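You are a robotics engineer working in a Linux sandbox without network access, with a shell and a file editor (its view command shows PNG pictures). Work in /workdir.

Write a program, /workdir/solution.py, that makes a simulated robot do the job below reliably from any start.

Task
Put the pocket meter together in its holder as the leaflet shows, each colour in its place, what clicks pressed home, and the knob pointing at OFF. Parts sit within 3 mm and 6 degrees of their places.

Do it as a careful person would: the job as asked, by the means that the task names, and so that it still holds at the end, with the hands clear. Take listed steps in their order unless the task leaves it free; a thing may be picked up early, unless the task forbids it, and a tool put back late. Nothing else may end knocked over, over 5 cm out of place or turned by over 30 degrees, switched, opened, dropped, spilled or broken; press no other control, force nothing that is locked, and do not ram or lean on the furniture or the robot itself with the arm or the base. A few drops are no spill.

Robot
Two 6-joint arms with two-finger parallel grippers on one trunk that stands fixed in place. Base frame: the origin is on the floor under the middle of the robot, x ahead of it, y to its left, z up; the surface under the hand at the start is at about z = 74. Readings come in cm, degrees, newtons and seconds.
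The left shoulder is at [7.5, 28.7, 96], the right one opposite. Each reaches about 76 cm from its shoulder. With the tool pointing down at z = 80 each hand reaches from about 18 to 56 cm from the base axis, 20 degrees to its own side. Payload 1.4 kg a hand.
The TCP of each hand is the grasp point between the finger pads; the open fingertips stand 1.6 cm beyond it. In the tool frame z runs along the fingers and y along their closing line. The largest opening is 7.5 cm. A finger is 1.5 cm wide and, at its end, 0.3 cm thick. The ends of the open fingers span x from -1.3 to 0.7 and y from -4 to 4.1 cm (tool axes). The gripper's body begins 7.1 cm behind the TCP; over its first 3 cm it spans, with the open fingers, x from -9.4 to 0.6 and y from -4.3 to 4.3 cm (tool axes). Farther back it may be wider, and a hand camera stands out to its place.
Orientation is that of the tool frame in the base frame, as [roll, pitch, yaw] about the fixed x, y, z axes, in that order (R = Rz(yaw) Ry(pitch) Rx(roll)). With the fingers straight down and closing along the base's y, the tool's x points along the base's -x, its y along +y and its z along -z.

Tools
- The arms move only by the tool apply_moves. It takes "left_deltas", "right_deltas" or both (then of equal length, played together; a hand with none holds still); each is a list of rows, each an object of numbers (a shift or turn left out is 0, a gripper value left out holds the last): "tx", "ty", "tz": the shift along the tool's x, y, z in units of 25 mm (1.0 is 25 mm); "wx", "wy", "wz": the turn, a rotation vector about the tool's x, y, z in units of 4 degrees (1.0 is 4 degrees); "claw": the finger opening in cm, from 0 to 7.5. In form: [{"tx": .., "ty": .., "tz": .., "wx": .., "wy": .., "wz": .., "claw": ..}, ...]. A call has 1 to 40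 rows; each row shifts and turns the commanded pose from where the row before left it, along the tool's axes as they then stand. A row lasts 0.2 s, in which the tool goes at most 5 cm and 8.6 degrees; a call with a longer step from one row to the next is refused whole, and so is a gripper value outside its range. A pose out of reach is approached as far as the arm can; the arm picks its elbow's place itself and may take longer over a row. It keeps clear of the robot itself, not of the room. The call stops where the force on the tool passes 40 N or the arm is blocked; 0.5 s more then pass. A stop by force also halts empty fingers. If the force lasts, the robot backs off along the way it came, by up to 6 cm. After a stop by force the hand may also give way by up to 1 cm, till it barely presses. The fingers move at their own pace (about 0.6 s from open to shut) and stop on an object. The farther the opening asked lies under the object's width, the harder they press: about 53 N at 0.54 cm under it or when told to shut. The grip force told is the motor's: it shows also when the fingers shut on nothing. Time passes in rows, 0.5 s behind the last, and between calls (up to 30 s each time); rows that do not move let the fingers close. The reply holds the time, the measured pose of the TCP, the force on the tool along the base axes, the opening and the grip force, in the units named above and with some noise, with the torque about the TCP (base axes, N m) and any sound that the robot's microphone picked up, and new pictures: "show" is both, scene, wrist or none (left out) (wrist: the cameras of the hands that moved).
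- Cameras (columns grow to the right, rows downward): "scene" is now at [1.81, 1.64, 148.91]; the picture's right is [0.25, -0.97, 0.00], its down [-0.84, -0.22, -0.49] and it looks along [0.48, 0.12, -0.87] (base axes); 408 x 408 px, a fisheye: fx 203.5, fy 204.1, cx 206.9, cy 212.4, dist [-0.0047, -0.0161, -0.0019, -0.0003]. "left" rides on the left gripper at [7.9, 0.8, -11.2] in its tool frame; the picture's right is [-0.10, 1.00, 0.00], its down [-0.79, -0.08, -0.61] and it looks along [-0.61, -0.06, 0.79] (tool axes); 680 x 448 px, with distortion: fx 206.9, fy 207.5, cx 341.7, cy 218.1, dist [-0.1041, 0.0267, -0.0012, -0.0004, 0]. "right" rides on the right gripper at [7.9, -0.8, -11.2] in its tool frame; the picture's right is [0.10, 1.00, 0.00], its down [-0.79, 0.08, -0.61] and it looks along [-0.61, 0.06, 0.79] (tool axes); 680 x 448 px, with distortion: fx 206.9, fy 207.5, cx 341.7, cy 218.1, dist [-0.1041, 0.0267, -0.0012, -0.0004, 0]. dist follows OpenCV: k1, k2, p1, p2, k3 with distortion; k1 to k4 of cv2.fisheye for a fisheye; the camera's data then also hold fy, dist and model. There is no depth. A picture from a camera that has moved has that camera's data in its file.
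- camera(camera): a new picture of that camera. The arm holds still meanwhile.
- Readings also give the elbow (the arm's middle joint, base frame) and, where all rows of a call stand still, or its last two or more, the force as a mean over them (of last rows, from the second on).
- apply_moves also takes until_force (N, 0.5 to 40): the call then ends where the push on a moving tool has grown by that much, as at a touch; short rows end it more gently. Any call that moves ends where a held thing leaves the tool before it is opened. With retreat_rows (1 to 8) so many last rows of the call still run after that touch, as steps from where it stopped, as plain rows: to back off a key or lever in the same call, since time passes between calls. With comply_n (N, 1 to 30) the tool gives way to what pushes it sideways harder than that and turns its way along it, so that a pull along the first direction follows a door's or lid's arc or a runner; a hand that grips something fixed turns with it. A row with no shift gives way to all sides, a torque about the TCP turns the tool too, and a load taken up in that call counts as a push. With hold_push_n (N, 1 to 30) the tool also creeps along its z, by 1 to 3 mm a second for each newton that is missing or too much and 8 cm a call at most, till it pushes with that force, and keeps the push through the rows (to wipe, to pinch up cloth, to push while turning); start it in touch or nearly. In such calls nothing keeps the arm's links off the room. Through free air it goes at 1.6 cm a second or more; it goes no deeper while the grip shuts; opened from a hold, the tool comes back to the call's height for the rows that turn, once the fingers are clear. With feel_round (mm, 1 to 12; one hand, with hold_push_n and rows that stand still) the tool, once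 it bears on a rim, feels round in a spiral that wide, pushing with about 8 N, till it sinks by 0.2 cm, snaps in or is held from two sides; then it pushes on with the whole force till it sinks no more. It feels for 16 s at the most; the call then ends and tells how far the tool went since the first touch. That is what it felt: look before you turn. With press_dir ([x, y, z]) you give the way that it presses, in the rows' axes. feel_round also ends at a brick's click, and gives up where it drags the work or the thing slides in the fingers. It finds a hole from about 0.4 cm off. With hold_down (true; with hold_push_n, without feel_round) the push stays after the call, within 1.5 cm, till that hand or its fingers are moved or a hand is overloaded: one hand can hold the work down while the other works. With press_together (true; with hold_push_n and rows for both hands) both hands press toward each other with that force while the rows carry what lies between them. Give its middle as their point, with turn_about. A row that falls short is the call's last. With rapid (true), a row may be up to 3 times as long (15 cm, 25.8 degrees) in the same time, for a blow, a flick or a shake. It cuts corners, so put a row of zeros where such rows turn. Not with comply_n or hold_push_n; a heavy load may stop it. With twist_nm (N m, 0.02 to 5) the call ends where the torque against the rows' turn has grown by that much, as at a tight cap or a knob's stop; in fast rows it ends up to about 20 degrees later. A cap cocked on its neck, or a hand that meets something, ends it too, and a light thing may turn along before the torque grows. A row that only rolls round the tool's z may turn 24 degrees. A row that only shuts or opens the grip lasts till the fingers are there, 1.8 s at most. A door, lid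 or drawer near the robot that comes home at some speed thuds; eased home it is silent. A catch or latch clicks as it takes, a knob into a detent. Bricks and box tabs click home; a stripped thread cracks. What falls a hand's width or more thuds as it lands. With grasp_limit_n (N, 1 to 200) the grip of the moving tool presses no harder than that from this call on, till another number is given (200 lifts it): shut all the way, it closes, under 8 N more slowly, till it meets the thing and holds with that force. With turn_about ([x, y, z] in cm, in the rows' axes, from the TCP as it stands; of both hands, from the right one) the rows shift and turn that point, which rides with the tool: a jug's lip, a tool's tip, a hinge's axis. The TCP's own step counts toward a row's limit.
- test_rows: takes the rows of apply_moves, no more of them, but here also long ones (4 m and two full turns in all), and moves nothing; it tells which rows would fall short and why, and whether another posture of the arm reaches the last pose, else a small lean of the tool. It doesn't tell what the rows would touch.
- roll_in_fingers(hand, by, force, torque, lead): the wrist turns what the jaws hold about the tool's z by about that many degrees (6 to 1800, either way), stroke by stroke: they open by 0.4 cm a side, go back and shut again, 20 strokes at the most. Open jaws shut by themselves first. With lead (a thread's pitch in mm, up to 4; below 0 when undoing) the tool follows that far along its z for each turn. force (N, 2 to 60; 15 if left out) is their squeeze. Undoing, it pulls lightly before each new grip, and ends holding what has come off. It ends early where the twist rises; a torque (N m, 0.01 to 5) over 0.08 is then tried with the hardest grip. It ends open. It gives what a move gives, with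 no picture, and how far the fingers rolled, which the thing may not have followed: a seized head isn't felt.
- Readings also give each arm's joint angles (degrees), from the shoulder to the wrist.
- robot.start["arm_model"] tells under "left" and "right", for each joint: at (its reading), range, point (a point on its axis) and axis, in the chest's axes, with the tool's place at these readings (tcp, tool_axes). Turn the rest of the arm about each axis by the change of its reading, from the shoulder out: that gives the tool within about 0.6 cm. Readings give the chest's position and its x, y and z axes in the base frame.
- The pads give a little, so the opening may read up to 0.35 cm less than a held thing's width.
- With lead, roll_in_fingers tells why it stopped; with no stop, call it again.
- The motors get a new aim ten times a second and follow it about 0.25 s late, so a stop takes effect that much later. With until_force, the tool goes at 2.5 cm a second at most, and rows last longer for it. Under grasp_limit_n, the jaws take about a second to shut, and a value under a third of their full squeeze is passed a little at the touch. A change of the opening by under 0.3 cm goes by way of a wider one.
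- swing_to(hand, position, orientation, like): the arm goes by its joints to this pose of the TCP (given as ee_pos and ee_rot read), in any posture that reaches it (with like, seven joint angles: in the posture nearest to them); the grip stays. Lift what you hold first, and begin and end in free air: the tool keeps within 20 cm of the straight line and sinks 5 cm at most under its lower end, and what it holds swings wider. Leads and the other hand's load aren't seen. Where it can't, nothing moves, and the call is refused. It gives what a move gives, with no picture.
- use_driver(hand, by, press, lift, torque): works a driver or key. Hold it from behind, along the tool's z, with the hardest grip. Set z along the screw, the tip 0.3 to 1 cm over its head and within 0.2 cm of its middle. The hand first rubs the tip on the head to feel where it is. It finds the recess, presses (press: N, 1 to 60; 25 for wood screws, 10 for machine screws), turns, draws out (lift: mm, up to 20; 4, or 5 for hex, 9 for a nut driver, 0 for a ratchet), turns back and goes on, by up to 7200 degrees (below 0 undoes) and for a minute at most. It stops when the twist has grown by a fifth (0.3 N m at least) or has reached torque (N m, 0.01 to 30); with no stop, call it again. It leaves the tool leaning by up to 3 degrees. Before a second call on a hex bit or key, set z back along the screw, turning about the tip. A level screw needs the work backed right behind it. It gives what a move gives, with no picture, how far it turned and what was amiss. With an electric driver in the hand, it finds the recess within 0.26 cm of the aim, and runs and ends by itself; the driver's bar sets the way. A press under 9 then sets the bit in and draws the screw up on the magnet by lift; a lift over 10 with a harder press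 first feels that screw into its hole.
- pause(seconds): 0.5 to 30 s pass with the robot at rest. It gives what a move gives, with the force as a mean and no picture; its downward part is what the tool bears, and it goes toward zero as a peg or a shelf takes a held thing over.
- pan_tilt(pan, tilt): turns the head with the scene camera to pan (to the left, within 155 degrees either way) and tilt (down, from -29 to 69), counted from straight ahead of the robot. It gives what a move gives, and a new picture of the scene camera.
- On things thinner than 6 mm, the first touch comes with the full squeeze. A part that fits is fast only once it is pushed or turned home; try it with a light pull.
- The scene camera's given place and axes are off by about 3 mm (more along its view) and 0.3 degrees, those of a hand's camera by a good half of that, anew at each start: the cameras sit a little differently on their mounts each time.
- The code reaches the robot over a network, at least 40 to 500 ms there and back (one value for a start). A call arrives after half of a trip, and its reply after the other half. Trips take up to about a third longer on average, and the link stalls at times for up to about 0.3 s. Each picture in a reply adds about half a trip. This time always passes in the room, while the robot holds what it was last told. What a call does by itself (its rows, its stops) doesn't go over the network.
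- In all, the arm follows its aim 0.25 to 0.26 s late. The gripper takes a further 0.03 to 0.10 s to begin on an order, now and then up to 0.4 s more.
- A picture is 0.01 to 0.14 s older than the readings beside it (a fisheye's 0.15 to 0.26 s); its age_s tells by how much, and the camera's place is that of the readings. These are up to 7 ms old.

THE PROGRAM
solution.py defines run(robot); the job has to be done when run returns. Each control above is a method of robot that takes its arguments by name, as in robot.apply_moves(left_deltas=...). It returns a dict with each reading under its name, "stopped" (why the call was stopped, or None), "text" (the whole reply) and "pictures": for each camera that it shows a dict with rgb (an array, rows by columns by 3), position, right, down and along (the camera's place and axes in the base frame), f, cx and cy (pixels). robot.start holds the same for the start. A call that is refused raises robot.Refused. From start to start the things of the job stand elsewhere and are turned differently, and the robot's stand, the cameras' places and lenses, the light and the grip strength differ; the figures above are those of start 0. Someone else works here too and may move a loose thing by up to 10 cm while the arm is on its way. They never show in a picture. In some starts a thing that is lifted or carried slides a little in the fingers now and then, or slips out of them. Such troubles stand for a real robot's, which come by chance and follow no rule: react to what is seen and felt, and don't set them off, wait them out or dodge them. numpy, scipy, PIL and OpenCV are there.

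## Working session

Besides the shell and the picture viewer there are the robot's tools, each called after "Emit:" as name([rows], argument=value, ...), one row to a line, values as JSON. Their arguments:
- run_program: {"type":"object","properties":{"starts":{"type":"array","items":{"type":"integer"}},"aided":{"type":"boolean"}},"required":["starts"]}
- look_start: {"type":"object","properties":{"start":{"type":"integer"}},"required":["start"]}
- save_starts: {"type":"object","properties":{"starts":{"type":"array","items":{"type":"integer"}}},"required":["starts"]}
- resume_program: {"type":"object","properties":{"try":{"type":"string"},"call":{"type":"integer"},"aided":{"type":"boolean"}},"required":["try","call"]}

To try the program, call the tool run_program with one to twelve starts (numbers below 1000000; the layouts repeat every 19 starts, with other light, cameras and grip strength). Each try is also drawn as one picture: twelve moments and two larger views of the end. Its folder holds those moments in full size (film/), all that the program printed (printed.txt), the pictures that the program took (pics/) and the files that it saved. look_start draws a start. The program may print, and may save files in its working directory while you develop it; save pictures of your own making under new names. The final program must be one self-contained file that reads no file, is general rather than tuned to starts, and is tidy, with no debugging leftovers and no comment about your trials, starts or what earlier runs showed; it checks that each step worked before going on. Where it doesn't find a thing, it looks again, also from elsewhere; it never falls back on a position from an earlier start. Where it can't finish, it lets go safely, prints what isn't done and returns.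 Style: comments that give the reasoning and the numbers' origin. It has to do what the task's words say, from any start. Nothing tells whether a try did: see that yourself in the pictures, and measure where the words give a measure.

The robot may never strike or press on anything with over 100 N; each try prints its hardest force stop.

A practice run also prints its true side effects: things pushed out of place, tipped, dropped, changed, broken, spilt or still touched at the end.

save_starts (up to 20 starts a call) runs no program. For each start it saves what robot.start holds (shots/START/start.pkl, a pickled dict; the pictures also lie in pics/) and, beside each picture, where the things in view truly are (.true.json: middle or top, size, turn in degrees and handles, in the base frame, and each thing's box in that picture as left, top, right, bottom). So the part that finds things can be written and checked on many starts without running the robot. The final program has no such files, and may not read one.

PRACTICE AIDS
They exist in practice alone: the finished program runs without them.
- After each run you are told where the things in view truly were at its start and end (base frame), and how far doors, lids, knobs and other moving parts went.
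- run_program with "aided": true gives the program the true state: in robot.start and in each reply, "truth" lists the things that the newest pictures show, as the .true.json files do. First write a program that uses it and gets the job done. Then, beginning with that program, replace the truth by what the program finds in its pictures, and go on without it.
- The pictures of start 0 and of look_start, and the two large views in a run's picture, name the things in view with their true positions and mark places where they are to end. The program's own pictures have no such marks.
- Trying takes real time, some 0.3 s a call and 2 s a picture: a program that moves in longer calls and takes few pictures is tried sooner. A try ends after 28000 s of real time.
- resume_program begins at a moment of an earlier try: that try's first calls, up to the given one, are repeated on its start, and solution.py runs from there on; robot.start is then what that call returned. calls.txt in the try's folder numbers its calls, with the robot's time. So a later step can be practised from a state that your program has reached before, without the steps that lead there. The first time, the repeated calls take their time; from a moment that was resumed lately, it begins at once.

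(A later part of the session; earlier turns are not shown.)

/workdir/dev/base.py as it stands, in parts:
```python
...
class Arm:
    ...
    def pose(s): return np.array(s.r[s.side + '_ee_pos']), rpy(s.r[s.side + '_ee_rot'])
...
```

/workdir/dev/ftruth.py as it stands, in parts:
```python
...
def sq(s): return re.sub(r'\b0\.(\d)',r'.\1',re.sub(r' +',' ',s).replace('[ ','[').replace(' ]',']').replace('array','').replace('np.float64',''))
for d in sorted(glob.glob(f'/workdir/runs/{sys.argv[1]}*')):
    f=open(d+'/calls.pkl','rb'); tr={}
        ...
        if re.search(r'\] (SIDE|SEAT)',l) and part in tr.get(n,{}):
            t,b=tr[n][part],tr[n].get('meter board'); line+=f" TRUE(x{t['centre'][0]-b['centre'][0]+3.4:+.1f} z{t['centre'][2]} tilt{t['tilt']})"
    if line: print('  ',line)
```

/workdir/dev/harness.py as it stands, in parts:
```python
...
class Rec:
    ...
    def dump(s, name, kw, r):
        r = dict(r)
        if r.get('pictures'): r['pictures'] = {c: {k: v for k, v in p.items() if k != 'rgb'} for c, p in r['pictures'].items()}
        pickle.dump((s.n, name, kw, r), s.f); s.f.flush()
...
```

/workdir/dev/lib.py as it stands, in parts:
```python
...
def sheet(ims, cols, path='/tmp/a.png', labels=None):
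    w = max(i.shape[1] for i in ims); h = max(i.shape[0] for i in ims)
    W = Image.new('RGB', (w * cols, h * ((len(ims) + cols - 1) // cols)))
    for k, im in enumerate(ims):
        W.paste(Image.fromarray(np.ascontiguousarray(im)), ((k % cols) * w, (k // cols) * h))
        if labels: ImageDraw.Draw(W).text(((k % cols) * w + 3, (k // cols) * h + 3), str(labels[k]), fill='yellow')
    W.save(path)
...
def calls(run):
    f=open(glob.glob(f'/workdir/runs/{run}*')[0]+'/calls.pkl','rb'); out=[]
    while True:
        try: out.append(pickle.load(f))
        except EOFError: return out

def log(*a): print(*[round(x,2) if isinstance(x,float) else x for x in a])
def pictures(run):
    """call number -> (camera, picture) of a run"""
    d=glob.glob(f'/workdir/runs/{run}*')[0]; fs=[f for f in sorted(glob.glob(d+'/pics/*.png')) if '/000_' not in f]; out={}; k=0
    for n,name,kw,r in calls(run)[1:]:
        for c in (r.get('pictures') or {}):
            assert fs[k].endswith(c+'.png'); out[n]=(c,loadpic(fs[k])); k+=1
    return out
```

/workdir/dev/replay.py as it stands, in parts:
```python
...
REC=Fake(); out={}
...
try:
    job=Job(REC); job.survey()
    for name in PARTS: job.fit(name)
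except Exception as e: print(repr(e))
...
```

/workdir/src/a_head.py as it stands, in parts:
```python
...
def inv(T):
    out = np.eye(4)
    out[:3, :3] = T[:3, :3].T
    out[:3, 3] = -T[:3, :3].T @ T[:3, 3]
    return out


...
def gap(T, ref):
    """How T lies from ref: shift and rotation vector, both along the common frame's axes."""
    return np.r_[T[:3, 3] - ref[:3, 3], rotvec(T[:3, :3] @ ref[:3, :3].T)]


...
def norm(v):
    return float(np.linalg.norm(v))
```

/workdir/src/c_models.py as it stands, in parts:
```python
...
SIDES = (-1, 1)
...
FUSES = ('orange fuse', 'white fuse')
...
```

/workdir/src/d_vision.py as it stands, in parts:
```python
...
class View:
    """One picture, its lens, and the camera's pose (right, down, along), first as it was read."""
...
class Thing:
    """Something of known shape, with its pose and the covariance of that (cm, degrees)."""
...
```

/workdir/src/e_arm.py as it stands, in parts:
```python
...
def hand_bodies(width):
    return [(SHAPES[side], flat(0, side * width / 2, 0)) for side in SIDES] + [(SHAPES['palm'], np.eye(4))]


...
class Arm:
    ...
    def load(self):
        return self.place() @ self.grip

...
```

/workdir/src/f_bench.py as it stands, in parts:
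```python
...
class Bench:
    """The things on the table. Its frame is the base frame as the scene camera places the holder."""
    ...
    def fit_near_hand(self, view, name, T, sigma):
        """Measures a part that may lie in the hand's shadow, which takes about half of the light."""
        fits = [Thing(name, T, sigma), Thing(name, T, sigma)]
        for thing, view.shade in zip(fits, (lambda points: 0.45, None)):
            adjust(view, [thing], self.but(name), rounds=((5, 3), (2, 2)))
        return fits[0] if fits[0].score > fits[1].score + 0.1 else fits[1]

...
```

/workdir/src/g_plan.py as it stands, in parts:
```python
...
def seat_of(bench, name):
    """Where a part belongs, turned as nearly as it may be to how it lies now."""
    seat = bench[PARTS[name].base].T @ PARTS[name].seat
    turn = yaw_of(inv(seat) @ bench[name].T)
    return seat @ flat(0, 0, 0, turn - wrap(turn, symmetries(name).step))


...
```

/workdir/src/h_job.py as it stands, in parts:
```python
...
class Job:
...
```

Emit:
run_program(starts=[209,214,216,255,241,264], aided=true)

```text
start 209: the program ran to its end; ended at 255 s after 147 calls; force stops 0; side effects: none; picture: runs/035_start209/film.png
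truly, at the start (base frame, cm): meter board middle [52.6, 20.1, 77.1], turned -84.0 degrees; display block middle [54.9, -2.6, 75.5], turned 58.0 degrees; switch rotor middle [48.5, -9.8, 75.5], turned -81.0 degrees; block battery middle [44.7, -3.9, 75.6], turned -67.0 degrees; white fuse middle [39.8, -8.0, 75.9], turned -87.0 degrees; orange fuse middle [39.6, -4.0, 75.9], turned -87.0 degrees; white button middle [37.3, -10.8, 75.5], turned -28.0 degrees; black button middle [42.1, -10.2, 75.5], turned -180.0 degrees; meter front shell middle [51.6, 28.8, 75.7], turned -84.0 degrees; range knob middle [50.5, -14.9, 76.0], turned -87.0 degrees; black socket collar middle [58.8, -9.1, 75.3], turned 147.0 degrees; red socket collar middle [54.2, -16.9, 75.3], turned -162.0 degrees; parts board middle [48.1, -9.5, 75.0], turned -87.0 degrees; folded grey t-shirt middle [46.9, -38.7, 76.9], turned -89.0 degrees; meter back shell middle [48.5, 8.0, 75.8], turned -90.0 degrees; folded grey t-shirt middle [47.6, -38.4, 74.9], turned -91.0 degrees
truly, at the end (base frame, cm): meter board middle [48.4, 7.9, 77.9], turned -90.0 degrees; display block middle [54.9, -2.6, 75.5], turned 58.0 degrees; switch rotor middle [48.5, -9.8, 75.5], turned -81.0 degrees; white fuse middle [45.0, 9.2, 77.5], turned -90.0 degrees; orange fuse middle [45.0, 6.6, 77.6], turned -90.0 degrees; white button middle [37.3, -10.8, 75.5], turned -28.0 degrees; black button middle [42.1, -10.2, 75.5], turned -180.0 degrees; meter front shell middle [51.6, 28.8, 75.7], turned -84.0 degrees; range knob middle [50.5, -14.9, 76.0], turned -87.0 degrees; black socket collar middle [58.8, -9.1, 75.3], turned 147.0 degrees; red socket collar middle [54.2, -16.9, 75.3], turned -162.0 degrees; remote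 control middle [34.5, -60.5, 74.8], turned -88.0 degrees; folded grey t-shirt middle [46.9, -38.7, 76.9], turned -89.0 degrees; folded grey t-shirt middle [47.6, -38.4, 74.9], turned -91.0 degrees; mended tuner middle [50.3, -60.0, 74.9], turned -2.0 degrees; parts board middle [52.1, 24.6, 74.9], turned -84.0 degrees
Stopped at white button: upto.
Not in place: white button, black button, rotor, display, front shell, knob, black collar, red collar.

start 214: the program ran to its end; ended at 280 s after 171 calls; force stops 0; side effects: none; picture: runs/035_start214/film.png
truly, at the start (base frame, cm): meter board middle [46.4, 24.9, 77.1], turned -97.0 degrees; display block middle [58.2, -13.0, 75.5], turned -167.0 degrees; switch rotor middle [47.6, -0.8, 75.5], turned 138.0 degrees; block battery middle [55.9, -3.4, 75.6], turned 0.0 degrees; white fuse middle [42.4, -2.8, 75.9], turned -91.0 degrees; orange fuse middle [42.4, 1.2, 75.9], turned -91.0 degrees; white button middle [46.0, 3.6, 75.5], turned -67.0 degrees; black button middle [41.5, 3.7, 75.5], turned -173.0 degrees; meter front shell middle [47.4, 33.6, 75.7], turned -97.0 degrees; range knob middle [52.5, -10.4, 76.0], turned -91.0 degrees; black socket collar middle [41.7, -5.2, 75.3], turned 92.0 degrees; red socket collar middle [53.5, 2.8, 75.3], turned 129.0 degrees; parts board middle [46.9, 29.4, 74.9], turned -97.0 degrees; parts board middle [50.6, -4.9, 75.0], turned -91.0 degrees; meter back shell middle [53.5, 13.0, 75.8], turned -90.0 degrees; folded grey t-shirt middle [51.9, -33.7, 76.9], turned -89.0 degrees
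truly, at the end (base frame, cm): meter board middle [53.6, 12.9, 77.9], turned -90.0 degrees; display block middle [58.0, -12.9, 75.5], turned -167.0 degrees; switch rotor middle [47.4, -0.6, 75.5], turned 138.0 degrees; white fuse middle [50.2, 14.2, 77.6], turned -90.0 degrees; orange fuse middle [50.2, 11.6, 77.5], turned -90.0 degrees; white button middle [45.8, 3.7, 75.5], turned -67.0 degrees; black button middle [41.3, 3.9, 75.5], turned -174.0 degrees; meter front shell middle [47.4, 33.6, 75.7], turned -97.0 degrees; range knob middle [52.3, -10.3, 76.0], turned -91.0 degrees; black socket collar middle [41.5, -5.0, 75.3], turned 92.0 degrees; red socket collar middle [53.3, 2.9, 75.3], turned 129.0 degrees; remote control middle [39.5, -55.5, 74.8], turned -88.0 degrees; parts board middle [46.9, 29.4, 74.9], turned -97.0 degrees; folded grey t-shirt middle [51.9, -33.7, 76.9], turned -89.0 degrees; folded grey t-shirt middle [52.6, -33.4, 74.9], turned -91.0 degrees; mended tuner middle [55.3, -55.0, 74.9], turned -2.0 degrees
Stopped at white button: upto.
Not in place: white button, black button, rotor, display, front shell, knob, black collar, red collar.

start 216: the program ran to its end; ended at 254 s after 136 calls; force stops 0; side effects: none; picture: runs/035_start216/film.png
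truly, at the start (base frame, cm): meter board middle [47.5, 15.8, 77.1], turned -80.0 degrees; display block middle [50.7, -14.9, 75.5], turned -21.0 degrees; switch rotor middle [38.2, -12.4, 75.5], turned 29.0 degrees; block battery middle [49.5, -7.2, 75.6], turned -87.0 degrees; white fuse middle [33.3, -10.8, 75.9], turned -87.0 degrees; orange fuse middle [33.1, -6.8, 75.9], turned -87.0 degrees; white button middle [39.7, -20.2, 75.5], turned 15.0 degrees; black button middle [32.2, -18.9, 75.5], turned -72.0 degrees; meter front shell middle [45.9, 24.4, 75.7], turned -80.0 degrees; range knob middle [43.8, -17.8, 76.0], turned -87.0 degrees; black socket collar middle [37.8, -6.9, 75.3], turned 2.0 degrees; red socket collar middle [44.7, -14.0, 75.3], turned -120.0 degrees; parts board middle [41.6, -12.4, 75.0], turned -87.0 degrees; meter back shell middle [48.5, 3.0, 75.8], turned -90.0 degrees; parts board middle [46.7, 20.2, 74.9], turned -80.0 degrees; folded grey t-shirt middle [46.9, -43.7, 76.9], turned -89.0 degrees
truly, at the end (base frame, cm): meter board middle [48.6, 2.9, 77.9], turned -90.0 degrees; display block middle [50.7, -14.9, 75.5], turned -21.0 degrees; switch rotor middle [38.2, -12.4, 75.5], turned 29.0 degrees; white fuse middle [45.2, 4.2, 77.6], turned -90.0 degrees; orange fuse middle [45.2, 1.6, 77.5], turned -90.0 degrees; white button middle [39.7, -20.2, 75.5], turned 15.0 degrees; black button middle [32.2, -18.9, 75.5], turned -72.0 degrees; meter front shell middle [45.9, 24.4, 75.7], turned -80.0 degrees; range knob middle [43.8, -17.8, 76.0], turned -87.0 degrees; black socket collar middle [37.8, -6.9, 75.3], turned 2.0 degrees; red socket collar middle [44.7, -14.0, 75.3], turned -120.0 degrees; remote control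 middle [34.5, -65.5, 74.8], turned -88.0 degrees; folded grey t-shirt middle [46.9, -43.7, 76.9], turned -89.0 degrees; folded grey t-shirt middle [47.6, -43.4, 74.9], turned -91.0 degrees; mended tuner middle [50.3, -65.0, 74.9], turned -2.0 degrees; parts board middle [46.7, 20.2, 74.9], turned -80.0 degrees
Stopped at white button: upto.
Not in place: white button, black button, rotor, display, front shell, knob, black collar, red collar.

start 255: the program ran to its end; ended at 310 s after 160 calls; force stops 0; side effects: none; picture: runs/035_start255/film.png
truly, at the start (base frame, cm): meter board middle [47.8, 17.7, 77.1], turned -91.0 degrees; display block middle [50.7, -10.3, 75.5], turned -107.0 degrees; switch rotor middle [44.1, -3.8, 75.5], turned -86.0 degrees; block battery middle [50.3, -3.6, 75.6], turned -86.0 degrees; white fuse middle [34.1, -7.4, 75.9], turned -86.0 degrees; orange fuse middle [33.8, -3.4, 75.9], turned -86.0 degrees; white button middle [40.7, -9.0, 75.5], turned 39.0 degrees; black button middle [35.5, -9.9, 75.5], turned -175.0 degrees; meter front shell middle [47.9, 26.4, 75.7], turned -91.0 degrees; range knob middle [34.4, -14.9, 75.9], turned 79.0 degrees; black socket collar middle [39.2, -14.1, 75.3], turned -86.0 degrees; red socket collar middle [40.1, -5.1, 75.3], turned -113.0 degrees; parts board middle [47.9, 22.2, 74.9], turned -91.0 degrees; meter back shell middle [53.5, 8.0, 75.8], turned -90.0 degrees; parts board middle [42.4, -8.9, 75.0], turned -86.0 degrees
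truly, at the end (base frame, cm): meter board middle [53.6, 7.9, 77.9], turned -90.0 degrees; display block middle [50.7, -10.3, 75.5], turned -107.0 degrees; switch rotor middle [44.1, -3.8, 75.5], turned -86.0 degrees; white fuse middle [50.3, 9.2, 77.6], turned -90.0 degrees; orange fuse middle [50.1, 6.6, 77.5], turned -90.0 degrees; white button middle [40.7, -9.0, 75.5], turned 39.0 degrees; black button middle [35.5, -10.0, 75.5], turned -175.0 degrees; meter front shell middle [47.9, 26.4, 75.7], turned -91.0 degrees; range knob middle [34.4, -15.0, 75.9], turned 80.0 degrees; black socket collar middle [39.2, -14.1, 75.3], turned -86.0 degrees; red socket collar middle [40.1, -5.2, 75.3], turned -113.0 degrees; remote control middle [39.5, -60.5, 74.8], turned -88.0 degrees; folded grey t-shirt middle [51.9, -38.7, 76.9], turned -89.0 degrees; folded grey t-shirt middle [52.6, -38.4, 74.9], turned -91.0 degrees; mended tuner middle [55.3, -60.0, 74.9], turned -2.0 degrees; parts board middle [47.9, 22.2, 74.9], turned -91.0 degrees
Stopped at white button: upto.
Not in place: white button, black button, rotor, display, front shell, knob, black collar, red collar.

start 241: the program ran to its end; ended at 281 s after 150 calls; force stops 0; side effects: none; picture: runs/035_start241/film.png
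truly, at the start (base frame, cm): meter board middle [42.8, 22.5, 77.1], turned -118.0 degrees; display block middle [58.8, -8.8, 75.5], turned -138.0 degrees; switch rotor middle [45.9, 1.1, 75.5], turned -32.0 degrees; block battery middle [57.5, -2.6, 75.6], turned -100.0 degrees; white fuse middle [41.0, -4.7, 75.9], turned -89.0 degrees; orange fuse middle [40.9, -0.7, 75.9], turned -89.0 degrees; white button middle [40.9, -10.3, 75.5], turned 140.0 degrees; black button middle [45.3, -5.1, 75.5], turned 59.0 degrees; meter front shell middle [47.0, 30.1, 75.7], turned -118.0 degrees; range knob middle [52.6, -2.2, 75.9], turned 1.0 degrees; black socket collar middle [53.0, -6.1, 75.3], turned 138.0 degrees; red socket collar middle [44.8, -9.6, 75.3], turned 95.0 degrees; parts board middle [45.0, 26.4, 74.9], turned -118.0 degrees; meter back shell middle [48.5, 8.0, 75.8], turned -90.0 degrees; parts board middle [49.2, -6.5, 75.0], turned -89.0 degrees; folded grey t-shirt middle [46.9, -38.7, 76.9], turned -89.0 degrees
truly, at the end (base frame, cm): meter board middle [48.6, 8.0, 77.9], turned -90.0 degrees; display block middle [58.8, -8.8, 75.5], turned -138.0 degrees; switch rotor middle [45.9, 1.1, 75.5], turned -32.0 degrees; white fuse middle [45.2, 9.3, 77.6], turned -90.0 degrees; orange fuse middle [45.2, 6.7, 77.5], turned -90.0 degrees; white button middle [40.9, -10.3, 75.5], turned 140.0 degrees; black button middle [45.3, -5.1, 75.5], turned 59.0 degrees; meter front shell middle [47.0, 30.1, 75.7], turned -118.0 degrees; range knob middle [52.6, -2.2, 75.9], turned 1.0 degrees; black socket collar middle [53.0, -6.1, 75.3], turned 138.0 degrees; red socket collar middle [44.8, -9.6, 75.3], turned 95.0 degrees; remote control middle [34.5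, -60.5, 74.8], turned -88.0 degrees; folded grey t-shirt middle [46.9, -38.7, 76.9], turned -89.0 degrees; folded grey t-shirt middle [47.6, -38.4, 74.9], turned -91.0 degrees; mended tuner middle [50.3, -60.0, 74.9], turned -2.0 degrees; parts board middle [45.0, 26.4, 74.9], turned -118.0 degrees
Stopped at white button: upto.
Not in place: white button, black button, rotor, display, front shell, knob, black collar, red collar.

start 264: the program ran to its end; ended at 338 s after 175 calls; force stops 0; side effects: none; picture: runs/035_start264/film.png
truly, at the start (base frame, cm): meter board middle [48.6, 13.5, 77.1], turned -88.0 degrees; display block middle [58.0, -14.1, 75.5], turned 40.0 degrees; switch rotor middle [47.0, -6.0, 75.5], turned -172.0 degrees; block battery middle [57.7, -5.4, 75.6], turned -94.0 degrees; white fuse middle [41.2, -9.5, 75.9], turned -94.0 degrees; orange fuse middle [41.5, -5.5, 75.9], turned -94.0 degrees; white button middle [37.6, -19.1, 75.5], turned -93.0 degrees; black button middle [45.8, -12.2, 75.5], turned 115.0 degrees; meter front shell middle [48.3, 22.1, 75.7], turned -88.0 degrees; range knob middle [51.4, -11.9, 75.9], turned 100.0 degrees; red socket collar middle [46.1, -15.8, 75.3], turned -18.0 degrees; parts board middle [49.2, -12.0, 75.0], turned -94.0 degrees; meter back shell middle [48.5, 3.0, 75.8], turned -90.0 degrees; parts board middle [48.4, 17.9, 74.9], turned -88.0 degrees; folded grey t-shirt middle [46.9, -43.7, 76.9], turned -89.0 degrees; folded grey t-shirt middle [47.6, -43.4, 74.9], turned -91.0 degrees
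truly, at the end (base frame, cm): meter board middle [48.6, 2.9, 77.9], turned -90.0 degrees; display block middle [58.0, -14.1, 75.5], turned 40.0 degrees; switch rotor middle [47.0, -5.9, 75.5], turned -172.0 degrees; white fuse middle [45.2, 4.2, 77.6], turned -90.0 degrees; orange fuse middle [45.1, 1.6, 77.6], turned -90.0 degrees; white button middle [37.6, -19.0, 75.5], turned -93.0 degrees; black button middle [45.8, -12.2, 75.5], turned 115.0 degrees; meter front shell middle [48.3, 22.1, 75.7], turned -88.0 degrees; range knob middle [51.4, -11.8, 75.9], turned 100.0 degrees; black socket collar middle [53.4, -4.8, 75.3], turned -25.0 degrees; red socket collar middle [46.1, -15.8, 75.3], turned -18.0 degrees; folded grey t-shirt middle [46.9, -43.7, 76.9], turned -89.0 degrees; remote control middle [34.5, -65.5, 74.8], turned -88.0 degrees; folded grey t-shirt middle [47.6, -43.4, 74.9], turned -91.0 degrees; mended tuner middle [50.3, -65.0, 74.9], turned -2.0 degrees; parts board middle [48.4, 17.9, 74.9], turned -88.0 degrees
Stopped at white button: upto.
Not in place: white button, black button, rotor, display, front shell, knob, black collar, red collar.
```

```bash
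cd /workdir && python dev/ftruth.py 035
```

```text
== 209
   w@66 l30 <BIAS  [-.18 0. 0.]> in(1,1) SNAP p7(-2,-4)* TRUE(x-0.1 z77.5 tilt4)
   o@91 l30 <BIAS  [.18 0. 0.]> in(0,2) p7(1,-0) h2.7 p12(-1,-4) p17(-2,-5) p22(-5,-8) <SIDE  72 [(.67, ([.28, .13, -4.31])), (.54, ([.23, .18, .01])), (.63, ([.32, .16, -7.9]))]> TRUE(x+0.2 z77.7 tilt8)
   o@120 l30 p7(0,-2) p12(-1,-4) p17(-3,-6) p8(-4,-4) p17(-4,-6) <STOPPED stopped in row 6 (left hand): the arm was blocked; the commanded pose is now the measured one> p8(-1,0) p17(-7,-8) <STOPPED stopped in row 6 (left hand): the arm was blocked (hand on something outside); the commanded pose is now the mea> p8(-4,-1) SNAP p17(-10,-9)* TRUE(x+0.0 z77.6 tilt4)
== 214
   w@70 l30 <BIAS  [.18 0. 0.]> in(-0,1) p7(0,-2) h0.8 SNAP p12(-1,-4)* TRUE(x+0.0 z77.6 tilt6)
   o@94 l30 <BIAS  [-.18 0. 0.]> in(-0,2) p7(-4,1) h3.5 p12(-5,-1) p17(-7,-6) p22(-9,-8) <SIDE  77 [(.61, ([-.22, .15, 5.56])), (.63, ([-.25, .15, 7.77])), (.35, ([-.15, .22, -5.02]))]> TRUE(x-0.3 z77.7 tilt8)
   o@145 l24 p7(-3,-1) p12(-4,-2) p17(-6,-3) p8(1,-0) p17(-2,-3) p8(3,-0) p17(-2,-4) p8(4,-0) p17(-2,-4) SNAP p22(-6,-8)* TRUE(x+0.0 z77.5 tilt2)
== 216
   w@60 r30 <BIAS  [.18 0. 0.]> in(0,1) SNAP p7(0,-2)* TRUE(x+0.0 z77.6 tilt1)
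   o@90 r30 <BIAS  [-.18 0. 0.]> in(-0,3) p7(-3,1) h3.1 p12(-4,-1) p17(-6,-5) p22(-8,-7) <SIDE  74 [(.68, ([-.24, .18, 7.46])), (.67, ([-.25, .2 , 8.74])), (.5, ([-.18, .25, 1.]))]> TRUE(x-0.3 z77.7 tilt8)
   o@116 l36 p7(-4,-0) p12(-4,-1) p17(-7,-4) p8(-0,0) SNAP p17(-3,-4)* TRUE(x+0.0 z77.5 tilt2)
== 241
   w@69 l30 <BIAS  [-.18 0. 0.]> in(-0,2) p7(-3,1) h2.3 p12(-4,-0) p17(-6,-4) p22(-9,-7) <SIDE  70 [(.69, ([-.13, .14, 5.92])), (.67, ([-.18, .15, 7.37])), (.5, ([-.13, .19, -.55]))]> TRUE(x-0.2 z77.7 tilt8)
   w@99 l30 p7(-2,-0) p12(-3,-1) p17(-5,-2) p8(2,-0) p17(-2,-3) p8(4,-1) p17(-1,-3) p8(5,-0) p17(-2,-3) p22(-5,-6) <SIDE  66 [(.65, ([.07, .05, 2.72])), (.71, ([.01, .06, 4.62])), (.54, ([.12, .07, -.95]))]> TRUE(x+0.0 z77.6 tilt4)
   o@126 l30 <BIAS  [.18 0. 0.]> in(0,1) SNAP p7(0,-2)* TRUE(x+0.0 z77.5 tilt4)
== 255
   w@65 l30 <BIAS  [-.18 0. 0.]> in(-0,1) p7(-4,-0) h2.3 p12(-4,-2) p17(-6,-5) p22(-9,-8) <SIDE  73 [(.71, ([-.21, .14, 5.96])), (.69, ([-.26, .15, 7.71])), (.46, ([.36, .19, -1.44]))]> TRUE(x-0.3 z77.7 tilt8)
   w@103 l24 p7(-4,-1) p12(-4,-2) p17(-5,-3) p8(-0,-0) p17(-2,-4) p8(3,-1) p17(-1,-3) p8(4,0) p17(-0,-3) p22(-5,-6) <SIDE  70 [(.65, ([.09, .08, 3.19])), (.59, ([-.04, .11, 5.35])), (.52, ([.15, .12, -2.06]))]> TRUE(x+0.1 z77.6 tilt5)
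   o@132 l30 <BIAS  [.18 0. 0.]> in(-1,1) p7(-0,-2) h0.9 SNAP p12(-2,-5)* TRUE(x-0.1 z77.5 tilt3)
== 264
   w@67 l30 <BIAS  [.18 0. 0.]> in(0,1) p7(0,-1) h2.0 p12(-1,-2) p17(-3,-4) p22(-5,-6) <SIDE  73 [(.65, ([.13, .24, -.91])), (.61, ([.1 , .28, 2.77])), (.57, ([.16, .27, -6.66]))]> TRUE(x+0.1 z77.8 tilt5)
   w@99 l24 p7(-0,-0) p12(-2,-2) SNAP p17(-3,-4)* TRUE(x+0.0 z77.6 tilt5)
   o@114 l30 <BIAS  [-.18 0. 0.]> in(-0,2) p7(-4,0) h2.4 p12(-5,-2) p17(-6,-6) p22(-9,-8) <SIDE  71 [(.7, ([-.24, .13, 6.78])), (.67, ([-.27, .16, 8.52])), (.48, ([-.13, .03, -8.65]))]> TRUE(x-0.3 z77.7 tilt9)
   o@144 l24 p7(-4,-1) p12(-4,-2) p17(-5,-3) p8(0,-1) p17(-2,-3) p8(2,-0) p17(-2,-4) p8(3,-1) p17(-1,-4) p22(-5,-6) <SIDE  69 [(.68, ([-.09, .09, 4.46])), (.66, ([-.11, .1 , 7.01])), (.45, ([-0. , .22, -5.17]))]> TRUE(x-0.1 z77.6 tilt7)
```

```bash
cd /workdir && export OMP_NUM_THREADS=1 OPENBLAS_NUM_THREADS=1 && sed -i "s/ z{t\['centre'\]\[2\]} tilt/ z{t['foot_top_z']} tilt/" dev/ftruth.py && python dev/ftruth.py 035 | grep -o '^==.*\|^   .@[0-9]*\|SNAP\|TRUE([^)]*)' | tr '\n' ' ' | sed 's/==/\n==/g'; echo; grep -h SIDE runs/035_start{241,255,264}/log.txt | cut -c1-30; python - <<'EOF'
exec(open('/workdir/dev/lib.py').read())
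ims=[];lab=[]
for r in ('241','255','264'):
    P=pictures('035_start'+r)
    ns=[int(l.split()[0][1:]) for l in open(f'/workdir/runs/035_start{r}/log.txt') if '] SIDE' in l][-2:]
    for n in ns:
        im=P[n][1]['rgb'][::-1,::-1][165:235,290:395]; ims.append(cv2.resize(im,(630,420),interpolation=cv2.INTER_CUBIC)); lab.append(f'{r}/{n}')
sheet(ims,2,labels=lab)
EOF
```

```text
== 209    w@66 SNAP TRUE(x-0.1 z[77.1, 77.9] tilt4)    o@91 TRUE(x+0.2 z[77.1, 78.2] tilt8)    o@120 SNAP TRUE(x+0.0 z[77.1, 78.0] tilt4) 
== 214    w@70 SNAP TRUE(x+0.0 z[77.2, 78.0] tilt6)    o@94 TRUE(x-0.3 z[77.1, 78.2] tilt8)    o@145 SNAP TRUE(x+0.0 z[77.2, 77.8] tilt2) 
== 216    w@60 SNAP TRUE(x+0.0 z[77.2, 77.9] tilt1)    o@90 TRUE(x-0.3 z[77.1, 78.2] tilt8)    o@116 SNAP TRUE(x+0.0 z[77.2, 77.8] tilt2) 
== 241    w@69 TRUE(x-0.2 z[77.1, 78.2] tilt8)    w@99 TRUE(x+0.0 z[77.1, 78.0] tilt4)    o@126 SNAP TRUE(x+0.0 z[77.1, 77.9] tilt4) 
== 255    w@65 TRUE(x-0.3 z[77.1, 78.2] tilt8)    w@103 TRUE(x+0.1 z[77.2, 78.1] tilt5)    o@132 SNAP TRUE(x-0.1 z[77.2, 77.8] tilt3) 
== 264    w@67 TRUE(x+0.1 z[77.4, 78.1] tilt5)    w@99 SNAP TRUE(x+0.0 z[77.2, 78.0] tilt5)    o@114 TRUE(x-0.3 z[77.1, 78.2] tilt9)    o@144 TRUE(x-0.1 z[77.1, 78.1] tilt7) 
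[99 185s cpu20] SIDE white fus
[126 235s cpu22] SIDE white fu
[103 200s cpu17] SIDE white fu
[132 255s cpu19] SIDE white fu
[99 194s cpu20] SIDE white fus
[144 273s cpu24] SIDE orange f
[174 330s cpu26] SIDE orange f
```

View /tmp/a.png

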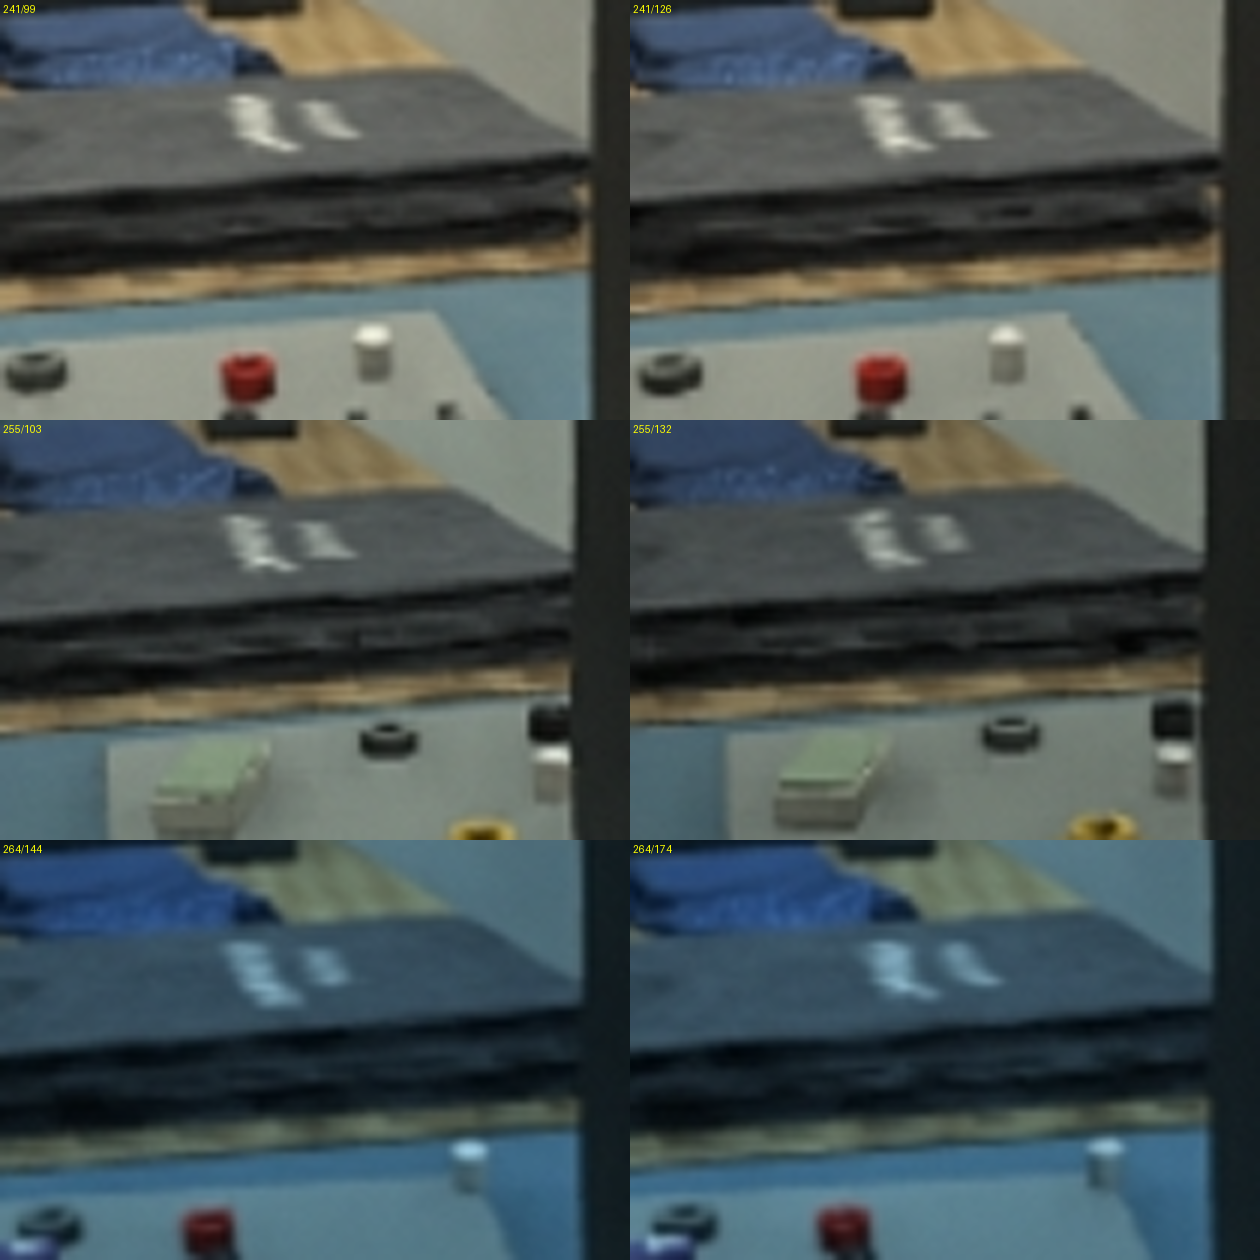

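```bash
cd /workdir && export OMP_NUM_THREADS=1 OPENBLAS_NUM_THREADS=1 && cat > dev/ftime.py <<'EOF'
# ftime.py RUN [names] : true state of parts in the meter over time (aided runs)
import glob,sys,pickle
names=sys.argv[2:] or ['white fuse','orange fuse']
for d in sorted(glob.glob(f'/workdir/runs/{sys.argv[1]}*')):
    f=open(d+'/calls.pkl','rb'); out={n:[] for n in names}; last={}
    while True:
        try: n,nm,k,r=pickle.load(f)
        except Exception: break
        tr={t['name']:t for t in r.get('truth') or []} if nm=='camera' else {}
        for name in names:
            if name in tr and 'meter board' in tr:
                t,b=tr[name],tr['meter board']
                s=f"{t['centre'][0]-b['centre'][0]+3.4:+.1f} {t['foot_top_z'][0]-77:.1f}-{t['foot_top_z'][1]-77:.1f} t{t['tilt']}".replace('0.','.')
                if abs(t['centre'][1]-b['centre'][1])<2 and t['centre'][2]<78.0 and last.get(name)!=t['tilt']: out[name].append(f'{n}:{s}'); last[name]=t['tilt']
    for name in names: print(d.split('start')[1],name[0],' | '.join(out[name]))
EOF
python dev/ftime.py 035; python - <<'EOF'
exec(open('/workdir/dev/lib.py').read())
ims=[];lab=[]
for r,ns in (('241',(99,126)),('255',(132,)),('264',(174,)),('214',(145,)),('209',(120,))):
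    P=pictures('035_start'+r)
    for n in ns:
        im=P[n][1]['rgb'][::-1,::-1][262:332,280:385]; ims.append(cv2.resize(im,(630,420),interpolation=cv2.INTER_CUBIC)); lab.append(f'{r}/{n}')
sheet(ims,2,labels=lab)
EOF
```

```text
209 w 91:-.1 .1-.9 t4
209 o 111:+.2 .4-1.2 t2 | 118:+.2 .1-1.2 t8 | 144:+.0 .1-1.0 t4
214 w 89:+.0 .3-1.0 t6
214 o 136:-.3 .5-1.3 t3 | 143:-.3 .1-1.2 t8 | 170:+.0 .2-.8 t2
216 w 90:+.0 .2-.9 t1
216 o 107:-.3 .5-1.2 t1 | 114:-.3 .1-1.2 t8 | 135:+.0 .2-.8 t2
241 w 90:-.2 .5-1.2 t4 | 97:-.2 .1-1.2 t8 | 124:+.0 .1-1.0 t4
241 o 149:+.0 .1-.9 t4
255 w 94:-.3 .5-1.2 t1 | 101:-.3 .1-1.2 t8 | 130:+.1 .2-1.1 t5
255 o 154:+.0 .4-1.0 t3
264 w 90:+.1 .4-1.2 t5
264 o 135:-.3 .5-1.2 t5 | 142:-.3 .1-1.2 t9 | 172:-.1 .1-1.1 t7
```

View /tmp/a.png

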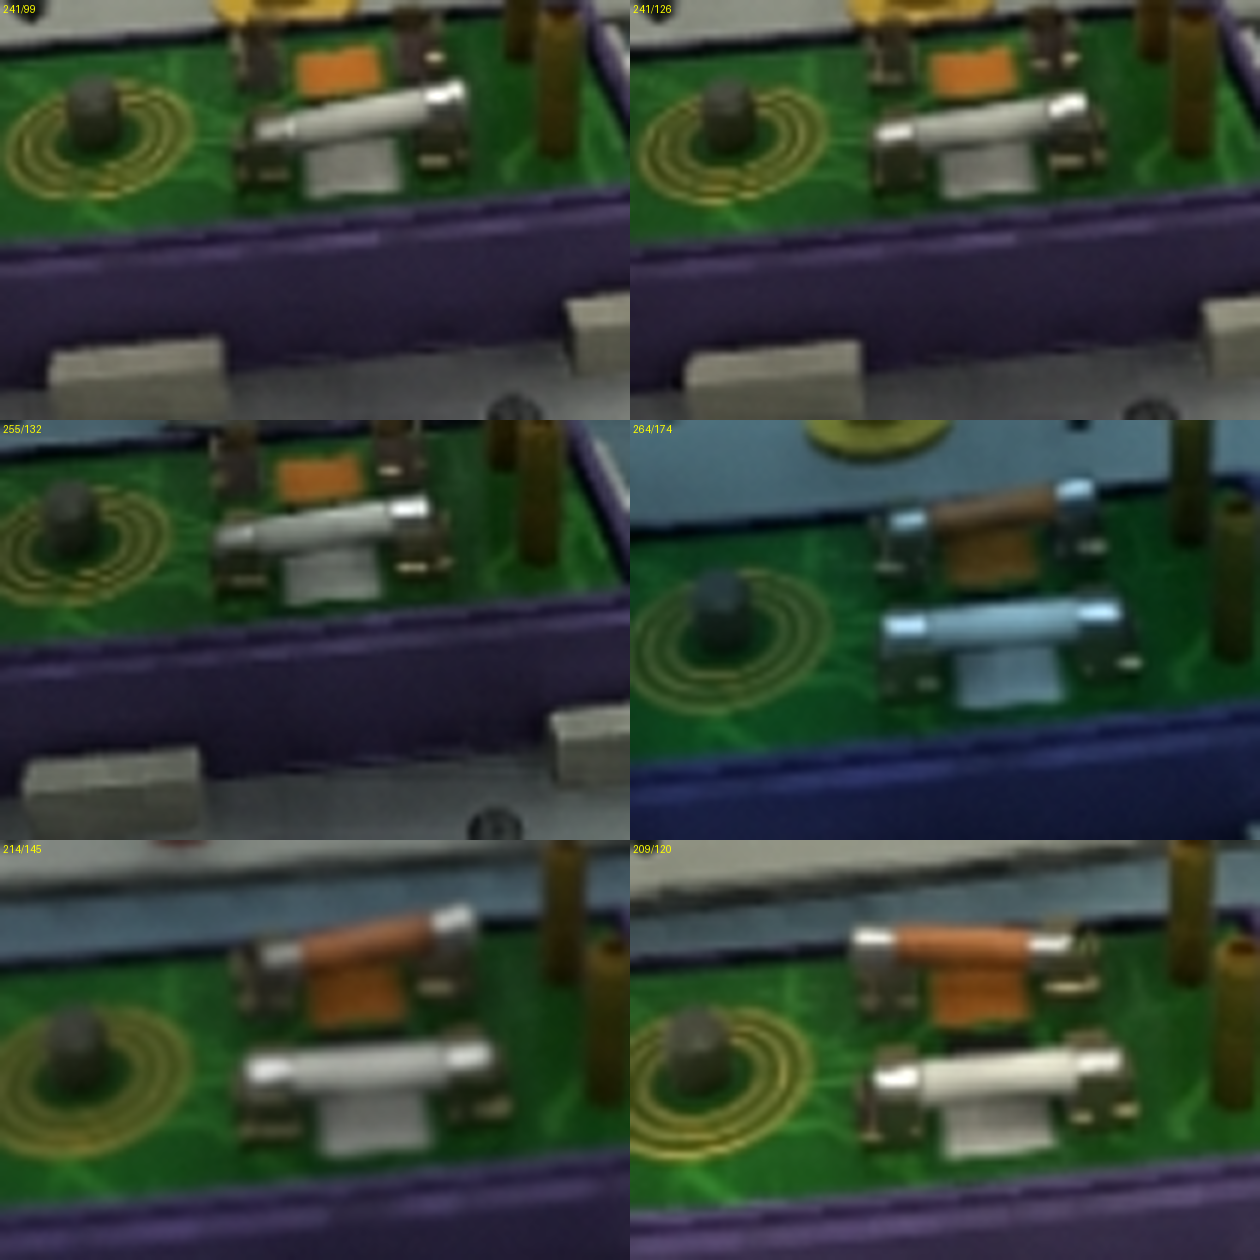

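```bash
cd /workdir && export OMP_NUM_THREADS=1 OPENBLAS_NUM_THREADS=1 && (for r in 209 214 216; do python dev/replay.py 035_start$r; done > /dev/null & for r in 241 255 264; do python dev/replay.py 035_start$r; done >/dev/null; wait) ; cat > dev/t_side.py <<'EOF'
# t_side.py : the side measurement of fuses on the side pictures of runs
exec(open('/workdir/dev/lib.py').read())
def log(*a): pass
store='/workdir/dev/side_looks.pkl'; S=pickle.load(open(store,'rb')) if os.path.exists(store) else {}
for run in sys.argv[1:]:
    L=pickle.load(open(f'/tmp/looks_{run}.pkl','rb'))
    for l in open(f'/workdir/runs/{run}/log.txt'):
        if '] SIDE' in l and int(l.split()[0][1:]) in L: S[run,int(l.split()[0][1:])]=L[int(l.split()[0][1:])]
pickle.dump(S,open(store,'wb'))
for (run,n),l in S.items():
    v=View({**l['pic'],'rgb':l['rgb']}); v.T=l['T']; v.riders=[(s,inv(l['mount'])@T) for s,T in hand_bodies(l['width'])]
    b=Bench(); b.things={k:Thing(k,T) for k,(T,s) in l['things'].items()}
    for f in FUSES:
        seat=seat_of(b,f)
        if norm(gap(b[f].T,seat)[:3])>1: continue
        out=[]
        for T in [seat]+[seat@pose((0.2*s,0,0.21),(0,-7.5*s,0)) for s in SIDES]:
            for _ in range(2): t=b.fit_near_hand(v,f,T,(0.15,0.02,0.15,0.01,6,0.5)); T=t.T
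            g=gap(T,seat); out.append(f'{t.score:.2f}({g[0]:+.2f} {g[2]:+.2f} {g[4]:+.1f})')
        print(run[-3:],n,f[0],*out)
EOF
python dev/t_side.py 035_start{209,214,216,241,255,264}
```

```text
(no output)
```

```bash
cd /workdir && export OMP_NUM_THREADS=1 OPENBLAS_NUM_THREADS=1 && ls -la /tmp/looks_035*; time python dev/replay.py 035_start216; sed -n '60,80p' dev/lib.py; ls runs/035_start216/pics | head -20 | tr '\n' ' '
```

```text
-rw-r--r-- 1 agent agent 23825637 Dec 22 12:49 /tmp/looks_035_start209.pkl
-rw-r--r-- 1 agent agent 25661880 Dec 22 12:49 /tmp/looks_035_start214.pkl
-rw-r--r-- 1 agent agent 23829814 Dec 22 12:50 /tmp/looks_035_start216.pkl
-rw-r--r-- 1 agent agent 25667989 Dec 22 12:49 /tmp/looks_035_start241.pkl
-rw-r--r-- 1 agent agent 24744027 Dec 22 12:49 /tmp/looks_035_start255.pkl
-rw-r--r-- 1 agent agent 24748806 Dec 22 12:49 /tmp/looks_035_start264.pkl
AssertionError((78, 'apply_moves', 'camera'))
035_start216 26
def calls(run):
    f=open(glob.glob(f'/workdir/runs/{run}*')[0]+'/calls.pkl','rb'); out=[]
    while True:
        try: out.append(pickle.load(f))
        except EOFError: return out

def log(*a): print(*[round(x,2) if isinstance(x,float) else x for x in a])
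def pictures(run):
    """call number -> (camera, picture) of a run"""
    d=glob.glob(f'/workdir/runs/{run}*')[0]; fs=[f for f in sorted(glob.glob(d+'/pics/*.png')) if '/000_' not in f]; out={}; k=0
    for n,name,kw,r in calls(run)[1:]:
        for c in (r.get('pictures') or {}):
            assert fs[k].endswith(c+'.png'); out[n]=(c,loadpic(fs[k])); k+=1
    return out
000_left.json 000_left.png 000_right.json 000_right.png 000_scene.json 000_scene.png 003_scene.json 003_scene.png 006_left.json 006_left.png 008_left.json 008_left.png 013_right.json 013_right.png 015_right.json 015_right.png 018_right.json 018_right.png 020_right.json 020_right.png 
real	0m15.210s
user	0m15.059s
sys	0m0.144s
```

```bash
cd /workdir && export OMP_NUM_THREADS=1 OPENBLAS_NUM_THREADS=1 && python - <<'EOF'
s=open('dev/replay.py').read()
s=s.replace("try:\n    job=Job(REC)","""bias={m[1]:np.array(m[2].split(),float) for m in re.finditer(r'BIAS (.*?) \\[(.*?)\\]',open(d+'/log.txt').read())} if os.path.exists(d+'/log.txt') else {}
ins=Job.insert
Job.insert=lambda job,name,plan,offset: ins(job,name,plan,bias.pop(name) if plan.final and name in bias else offset)
try:
    job=Job(REC)""")
open('dev/replay.py','w').write(s)
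EOF
(for r in 209 214 216; do python dev/replay.py 035_start$r; done > /dev/null & for r in 241 255 264; do python dev/replay.py 035_start$r; done >/dev/null; wait) ; python dev/t_side.py 035_start{209,214,216,241,255,264}
```

```text
209 120 o 0.67(+0.32 +0.15 -8.2) 0.69(+0.32 +0.15 -7.6) 0.67(+0.32 +0.15 -8.2)
209 120 w 0.63(-0.01 -0.05 -3.7) 0.63(-0.01 -0.04 -3.4) 0.64(-0.00 -0.04 -3.7)
214 145 o 0.64(-0.24 +0.14 +7.6) 0.63(-0.24 +0.15 +7.8) 0.63(-0.24 +0.15 +7.5)
214 145 w 0.56(+0.08 +0.07 -3.1) 0.58(+0.08 +0.07 -2.4) 0.53(+0.08 +0.07 -3.7)
216 116 o 0.67(-0.25 +0.19 +8.5) 0.67(-0.25 +0.19 +8.5) 0.66(-0.25 +0.20 +8.9)
216 116 w 0.64(+0.09 +0.06 -0.6) 0.66(+0.07 +0.05 -0.7) 0.67(+0.09 +0.06 -0.6)
241 99 w 0.70(-0.18 +0.15 +7.3) 0.71(-0.19 +0.15 +7.3) 0.70(-0.18 +0.15 +7.2)
241 126 w 0.63(+0.08 +0.05 +3.3) 0.66(+0.06 +0.05 +3.6) 0.64(+0.08 +0.05 +3.4)
255 103 w 0.72(-0.24 +0.14 +8.0) 0.72(-0.24 +0.15 +8.0) 0.62(+0.26 +0.07 +9.2)
255 132 w 0.64(+0.08 +0.08 +4.5) 0.65(+0.08 +0.09 +4.8) 0.65(+0.09 +0.08 +4.5)
264 99 w 0.66(+0.13 +0.26 -1.2) 0.67(+0.12 +0.26 -0.9) 0.67(+0.13 +0.26 -1.3)
264 144 o 0.68(-0.27 +0.15 +8.7) 0.68(-0.27 +0.15 +8.8) 0.69(-0.24 +0.14 +7.5)
264 144 w 0.67(+0.05 +0.10 -2.8) 0.67(+0.07 +0.11 -2.1) 0.67(+0.05 +0.10 -3.1)
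264 174 o 0.66(-0.09 +0.09 +6.0) 0.66(-0.10 +0.09 +6.5) 0.66(-0.10 +0.09 +6.2)
264 174 w 0.65(+0.07 +0.10 -0.8) 0.65(+0.07 +0.10 -0.4) 0.64(+0.07 +0.10 -1.6)
```

```bash
cd /workdir && python - <<'EOF'
import glob,sys,pickle
for d in sorted(glob.glob('/workdir/runs/035*')):
    f=open(d+'/calls.pkl','rb'); names=['white fuse','orange fuse','block battery','meter board']; out={n:[] for n in names}; last={}
    while True:
        try: n,nm,k,r=pickle.load(f)
        except Exception: break
        tr={t['name']:t for t in r.get('truth') or []} if nm=='camera' else {}
        for name in names:
            if name in tr:
                t=tr[name]; key=(t['tilt'],round(t['centre'][2]))
                if last.get(name)!=key: out[name].append(f"{n}:{t['centre'][2]-70:.1f}/{t['foot_top_z'][1]-t['foot_top_z'][0]:.1f}/t{t['tilt']}"); last[name]=key
    for name in names[:2]: print(d.split('start')[1],name[0],' '.join(out[name]))
    print('    battery',out[names[2]][-1],'board',out[names[3]][-3:])
EOF
```

```text
209 w 5:5.9/0.6/t0 77:6.0/0.6/t4 80:12.2/0.8/t4 82:8.5/0.7/t4
209 o 5:5.9/0.6/t0 103:12.0/0.6/t1 105:8.5/0.7/t1 111:7.8/0.8/t2 118:7.7/1.1/t8 144:7.6/0.9/t4
    battery 37:6.0/1.7/t0 board ['57:12.5/2.8/t1', '59:8.7/2.6/t0', '63:8.0/2.7/t0']
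214 w 5:5.9/0.6/t0 79:6.0/0.8/t8 82:12.1/0.8/t6 84:8.6/0.8/t6 89:7.7/0.7/t6
214 o 5:5.9/0.6/t0 107:6.0/0.7/t3 110:11.7/0.7/t3 112:8.6/0.8/t4 136:7.9/0.8/t3 143:7.7/1.1/t8 170:7.5/0.6/t2
    battery 52:5.6/1.7/t0 board ['63:12.8/2.7/t0', '65:8.8/2.6/t0', '67:7.9/2.6/t0']
216 w 5:5.9/0.6/t0 74:12.1/0.7/t1 76:8.3/0.6/t1
216 o 5:5.9/0.6/t0 102:12.1/0.7/t2 104:8.4/0.7/t2 107:7.9/0.7/t1 114:7.7/1.1/t8 135:7.5/0.6/t2
    battery 38:5.6/1.7/t0 board ['50:12.5/2.9/t1', '52:9.1/2.6/t0', '57:7.9/2.6/t0']
241 w 5:5.9/0.6/t0 78:6.0/0.6/t5 81:12.2/0.8/t5 83:8.5/0.7/t5 87:8.6/0.7/t5 90:7.9/0.7/t4 97:7.7/1.1/t8 124:7.6/0.9/t4
241 o 5:5.9/0.6/t0 136:6.0/0.6/t4 139:12.1/0.7/t4 141:8.4/0.8/t4
    battery 46:5.6/1.7/t0 board ['62:8.9/2.7/t0', '64:8.9/2.7/t1', '66:7.9/2.6/t0']
255 w 5:5.9/0.6/t0 74:6.0/0.6/t2 77:11.8/0.7/t1 79:8.6/0.7/t2 87:8.6/0.7/t1 94:7.8/0.7/t1 101:7.7/1.1/t8 130:7.6/0.9/t5
255 o 5:5.9/0.6/t0 142:6.0/0.7/t3 145:11.9/0.7/t3 147:8.5/0.6/t3
    battery 45:5.6/1.7/t0 board ['56:12.7/2.7/t1', '58:8.8/2.6/t0', '62:7.9/2.6/t0']
264 w 5:5.9/0.6/t0 78:6.0/0.8/t8 81:12.2/0.7/t6 83:8.5/0.8/t6 90:7.8/0.8/t5
264 o 5:5.9/0.6/t0 123:6.0/0.6/t4 126:12.1/0.7/t5 128:8.5/0.7/t5 142:7.7/1.1/t9 172:7.6/1.0/t7
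    battery 43:5.6/1.7/t0 board ['58:8.6/2.7/t0', '60:8.9/2.7/t1', '64:7.9/2.6/t0']
```

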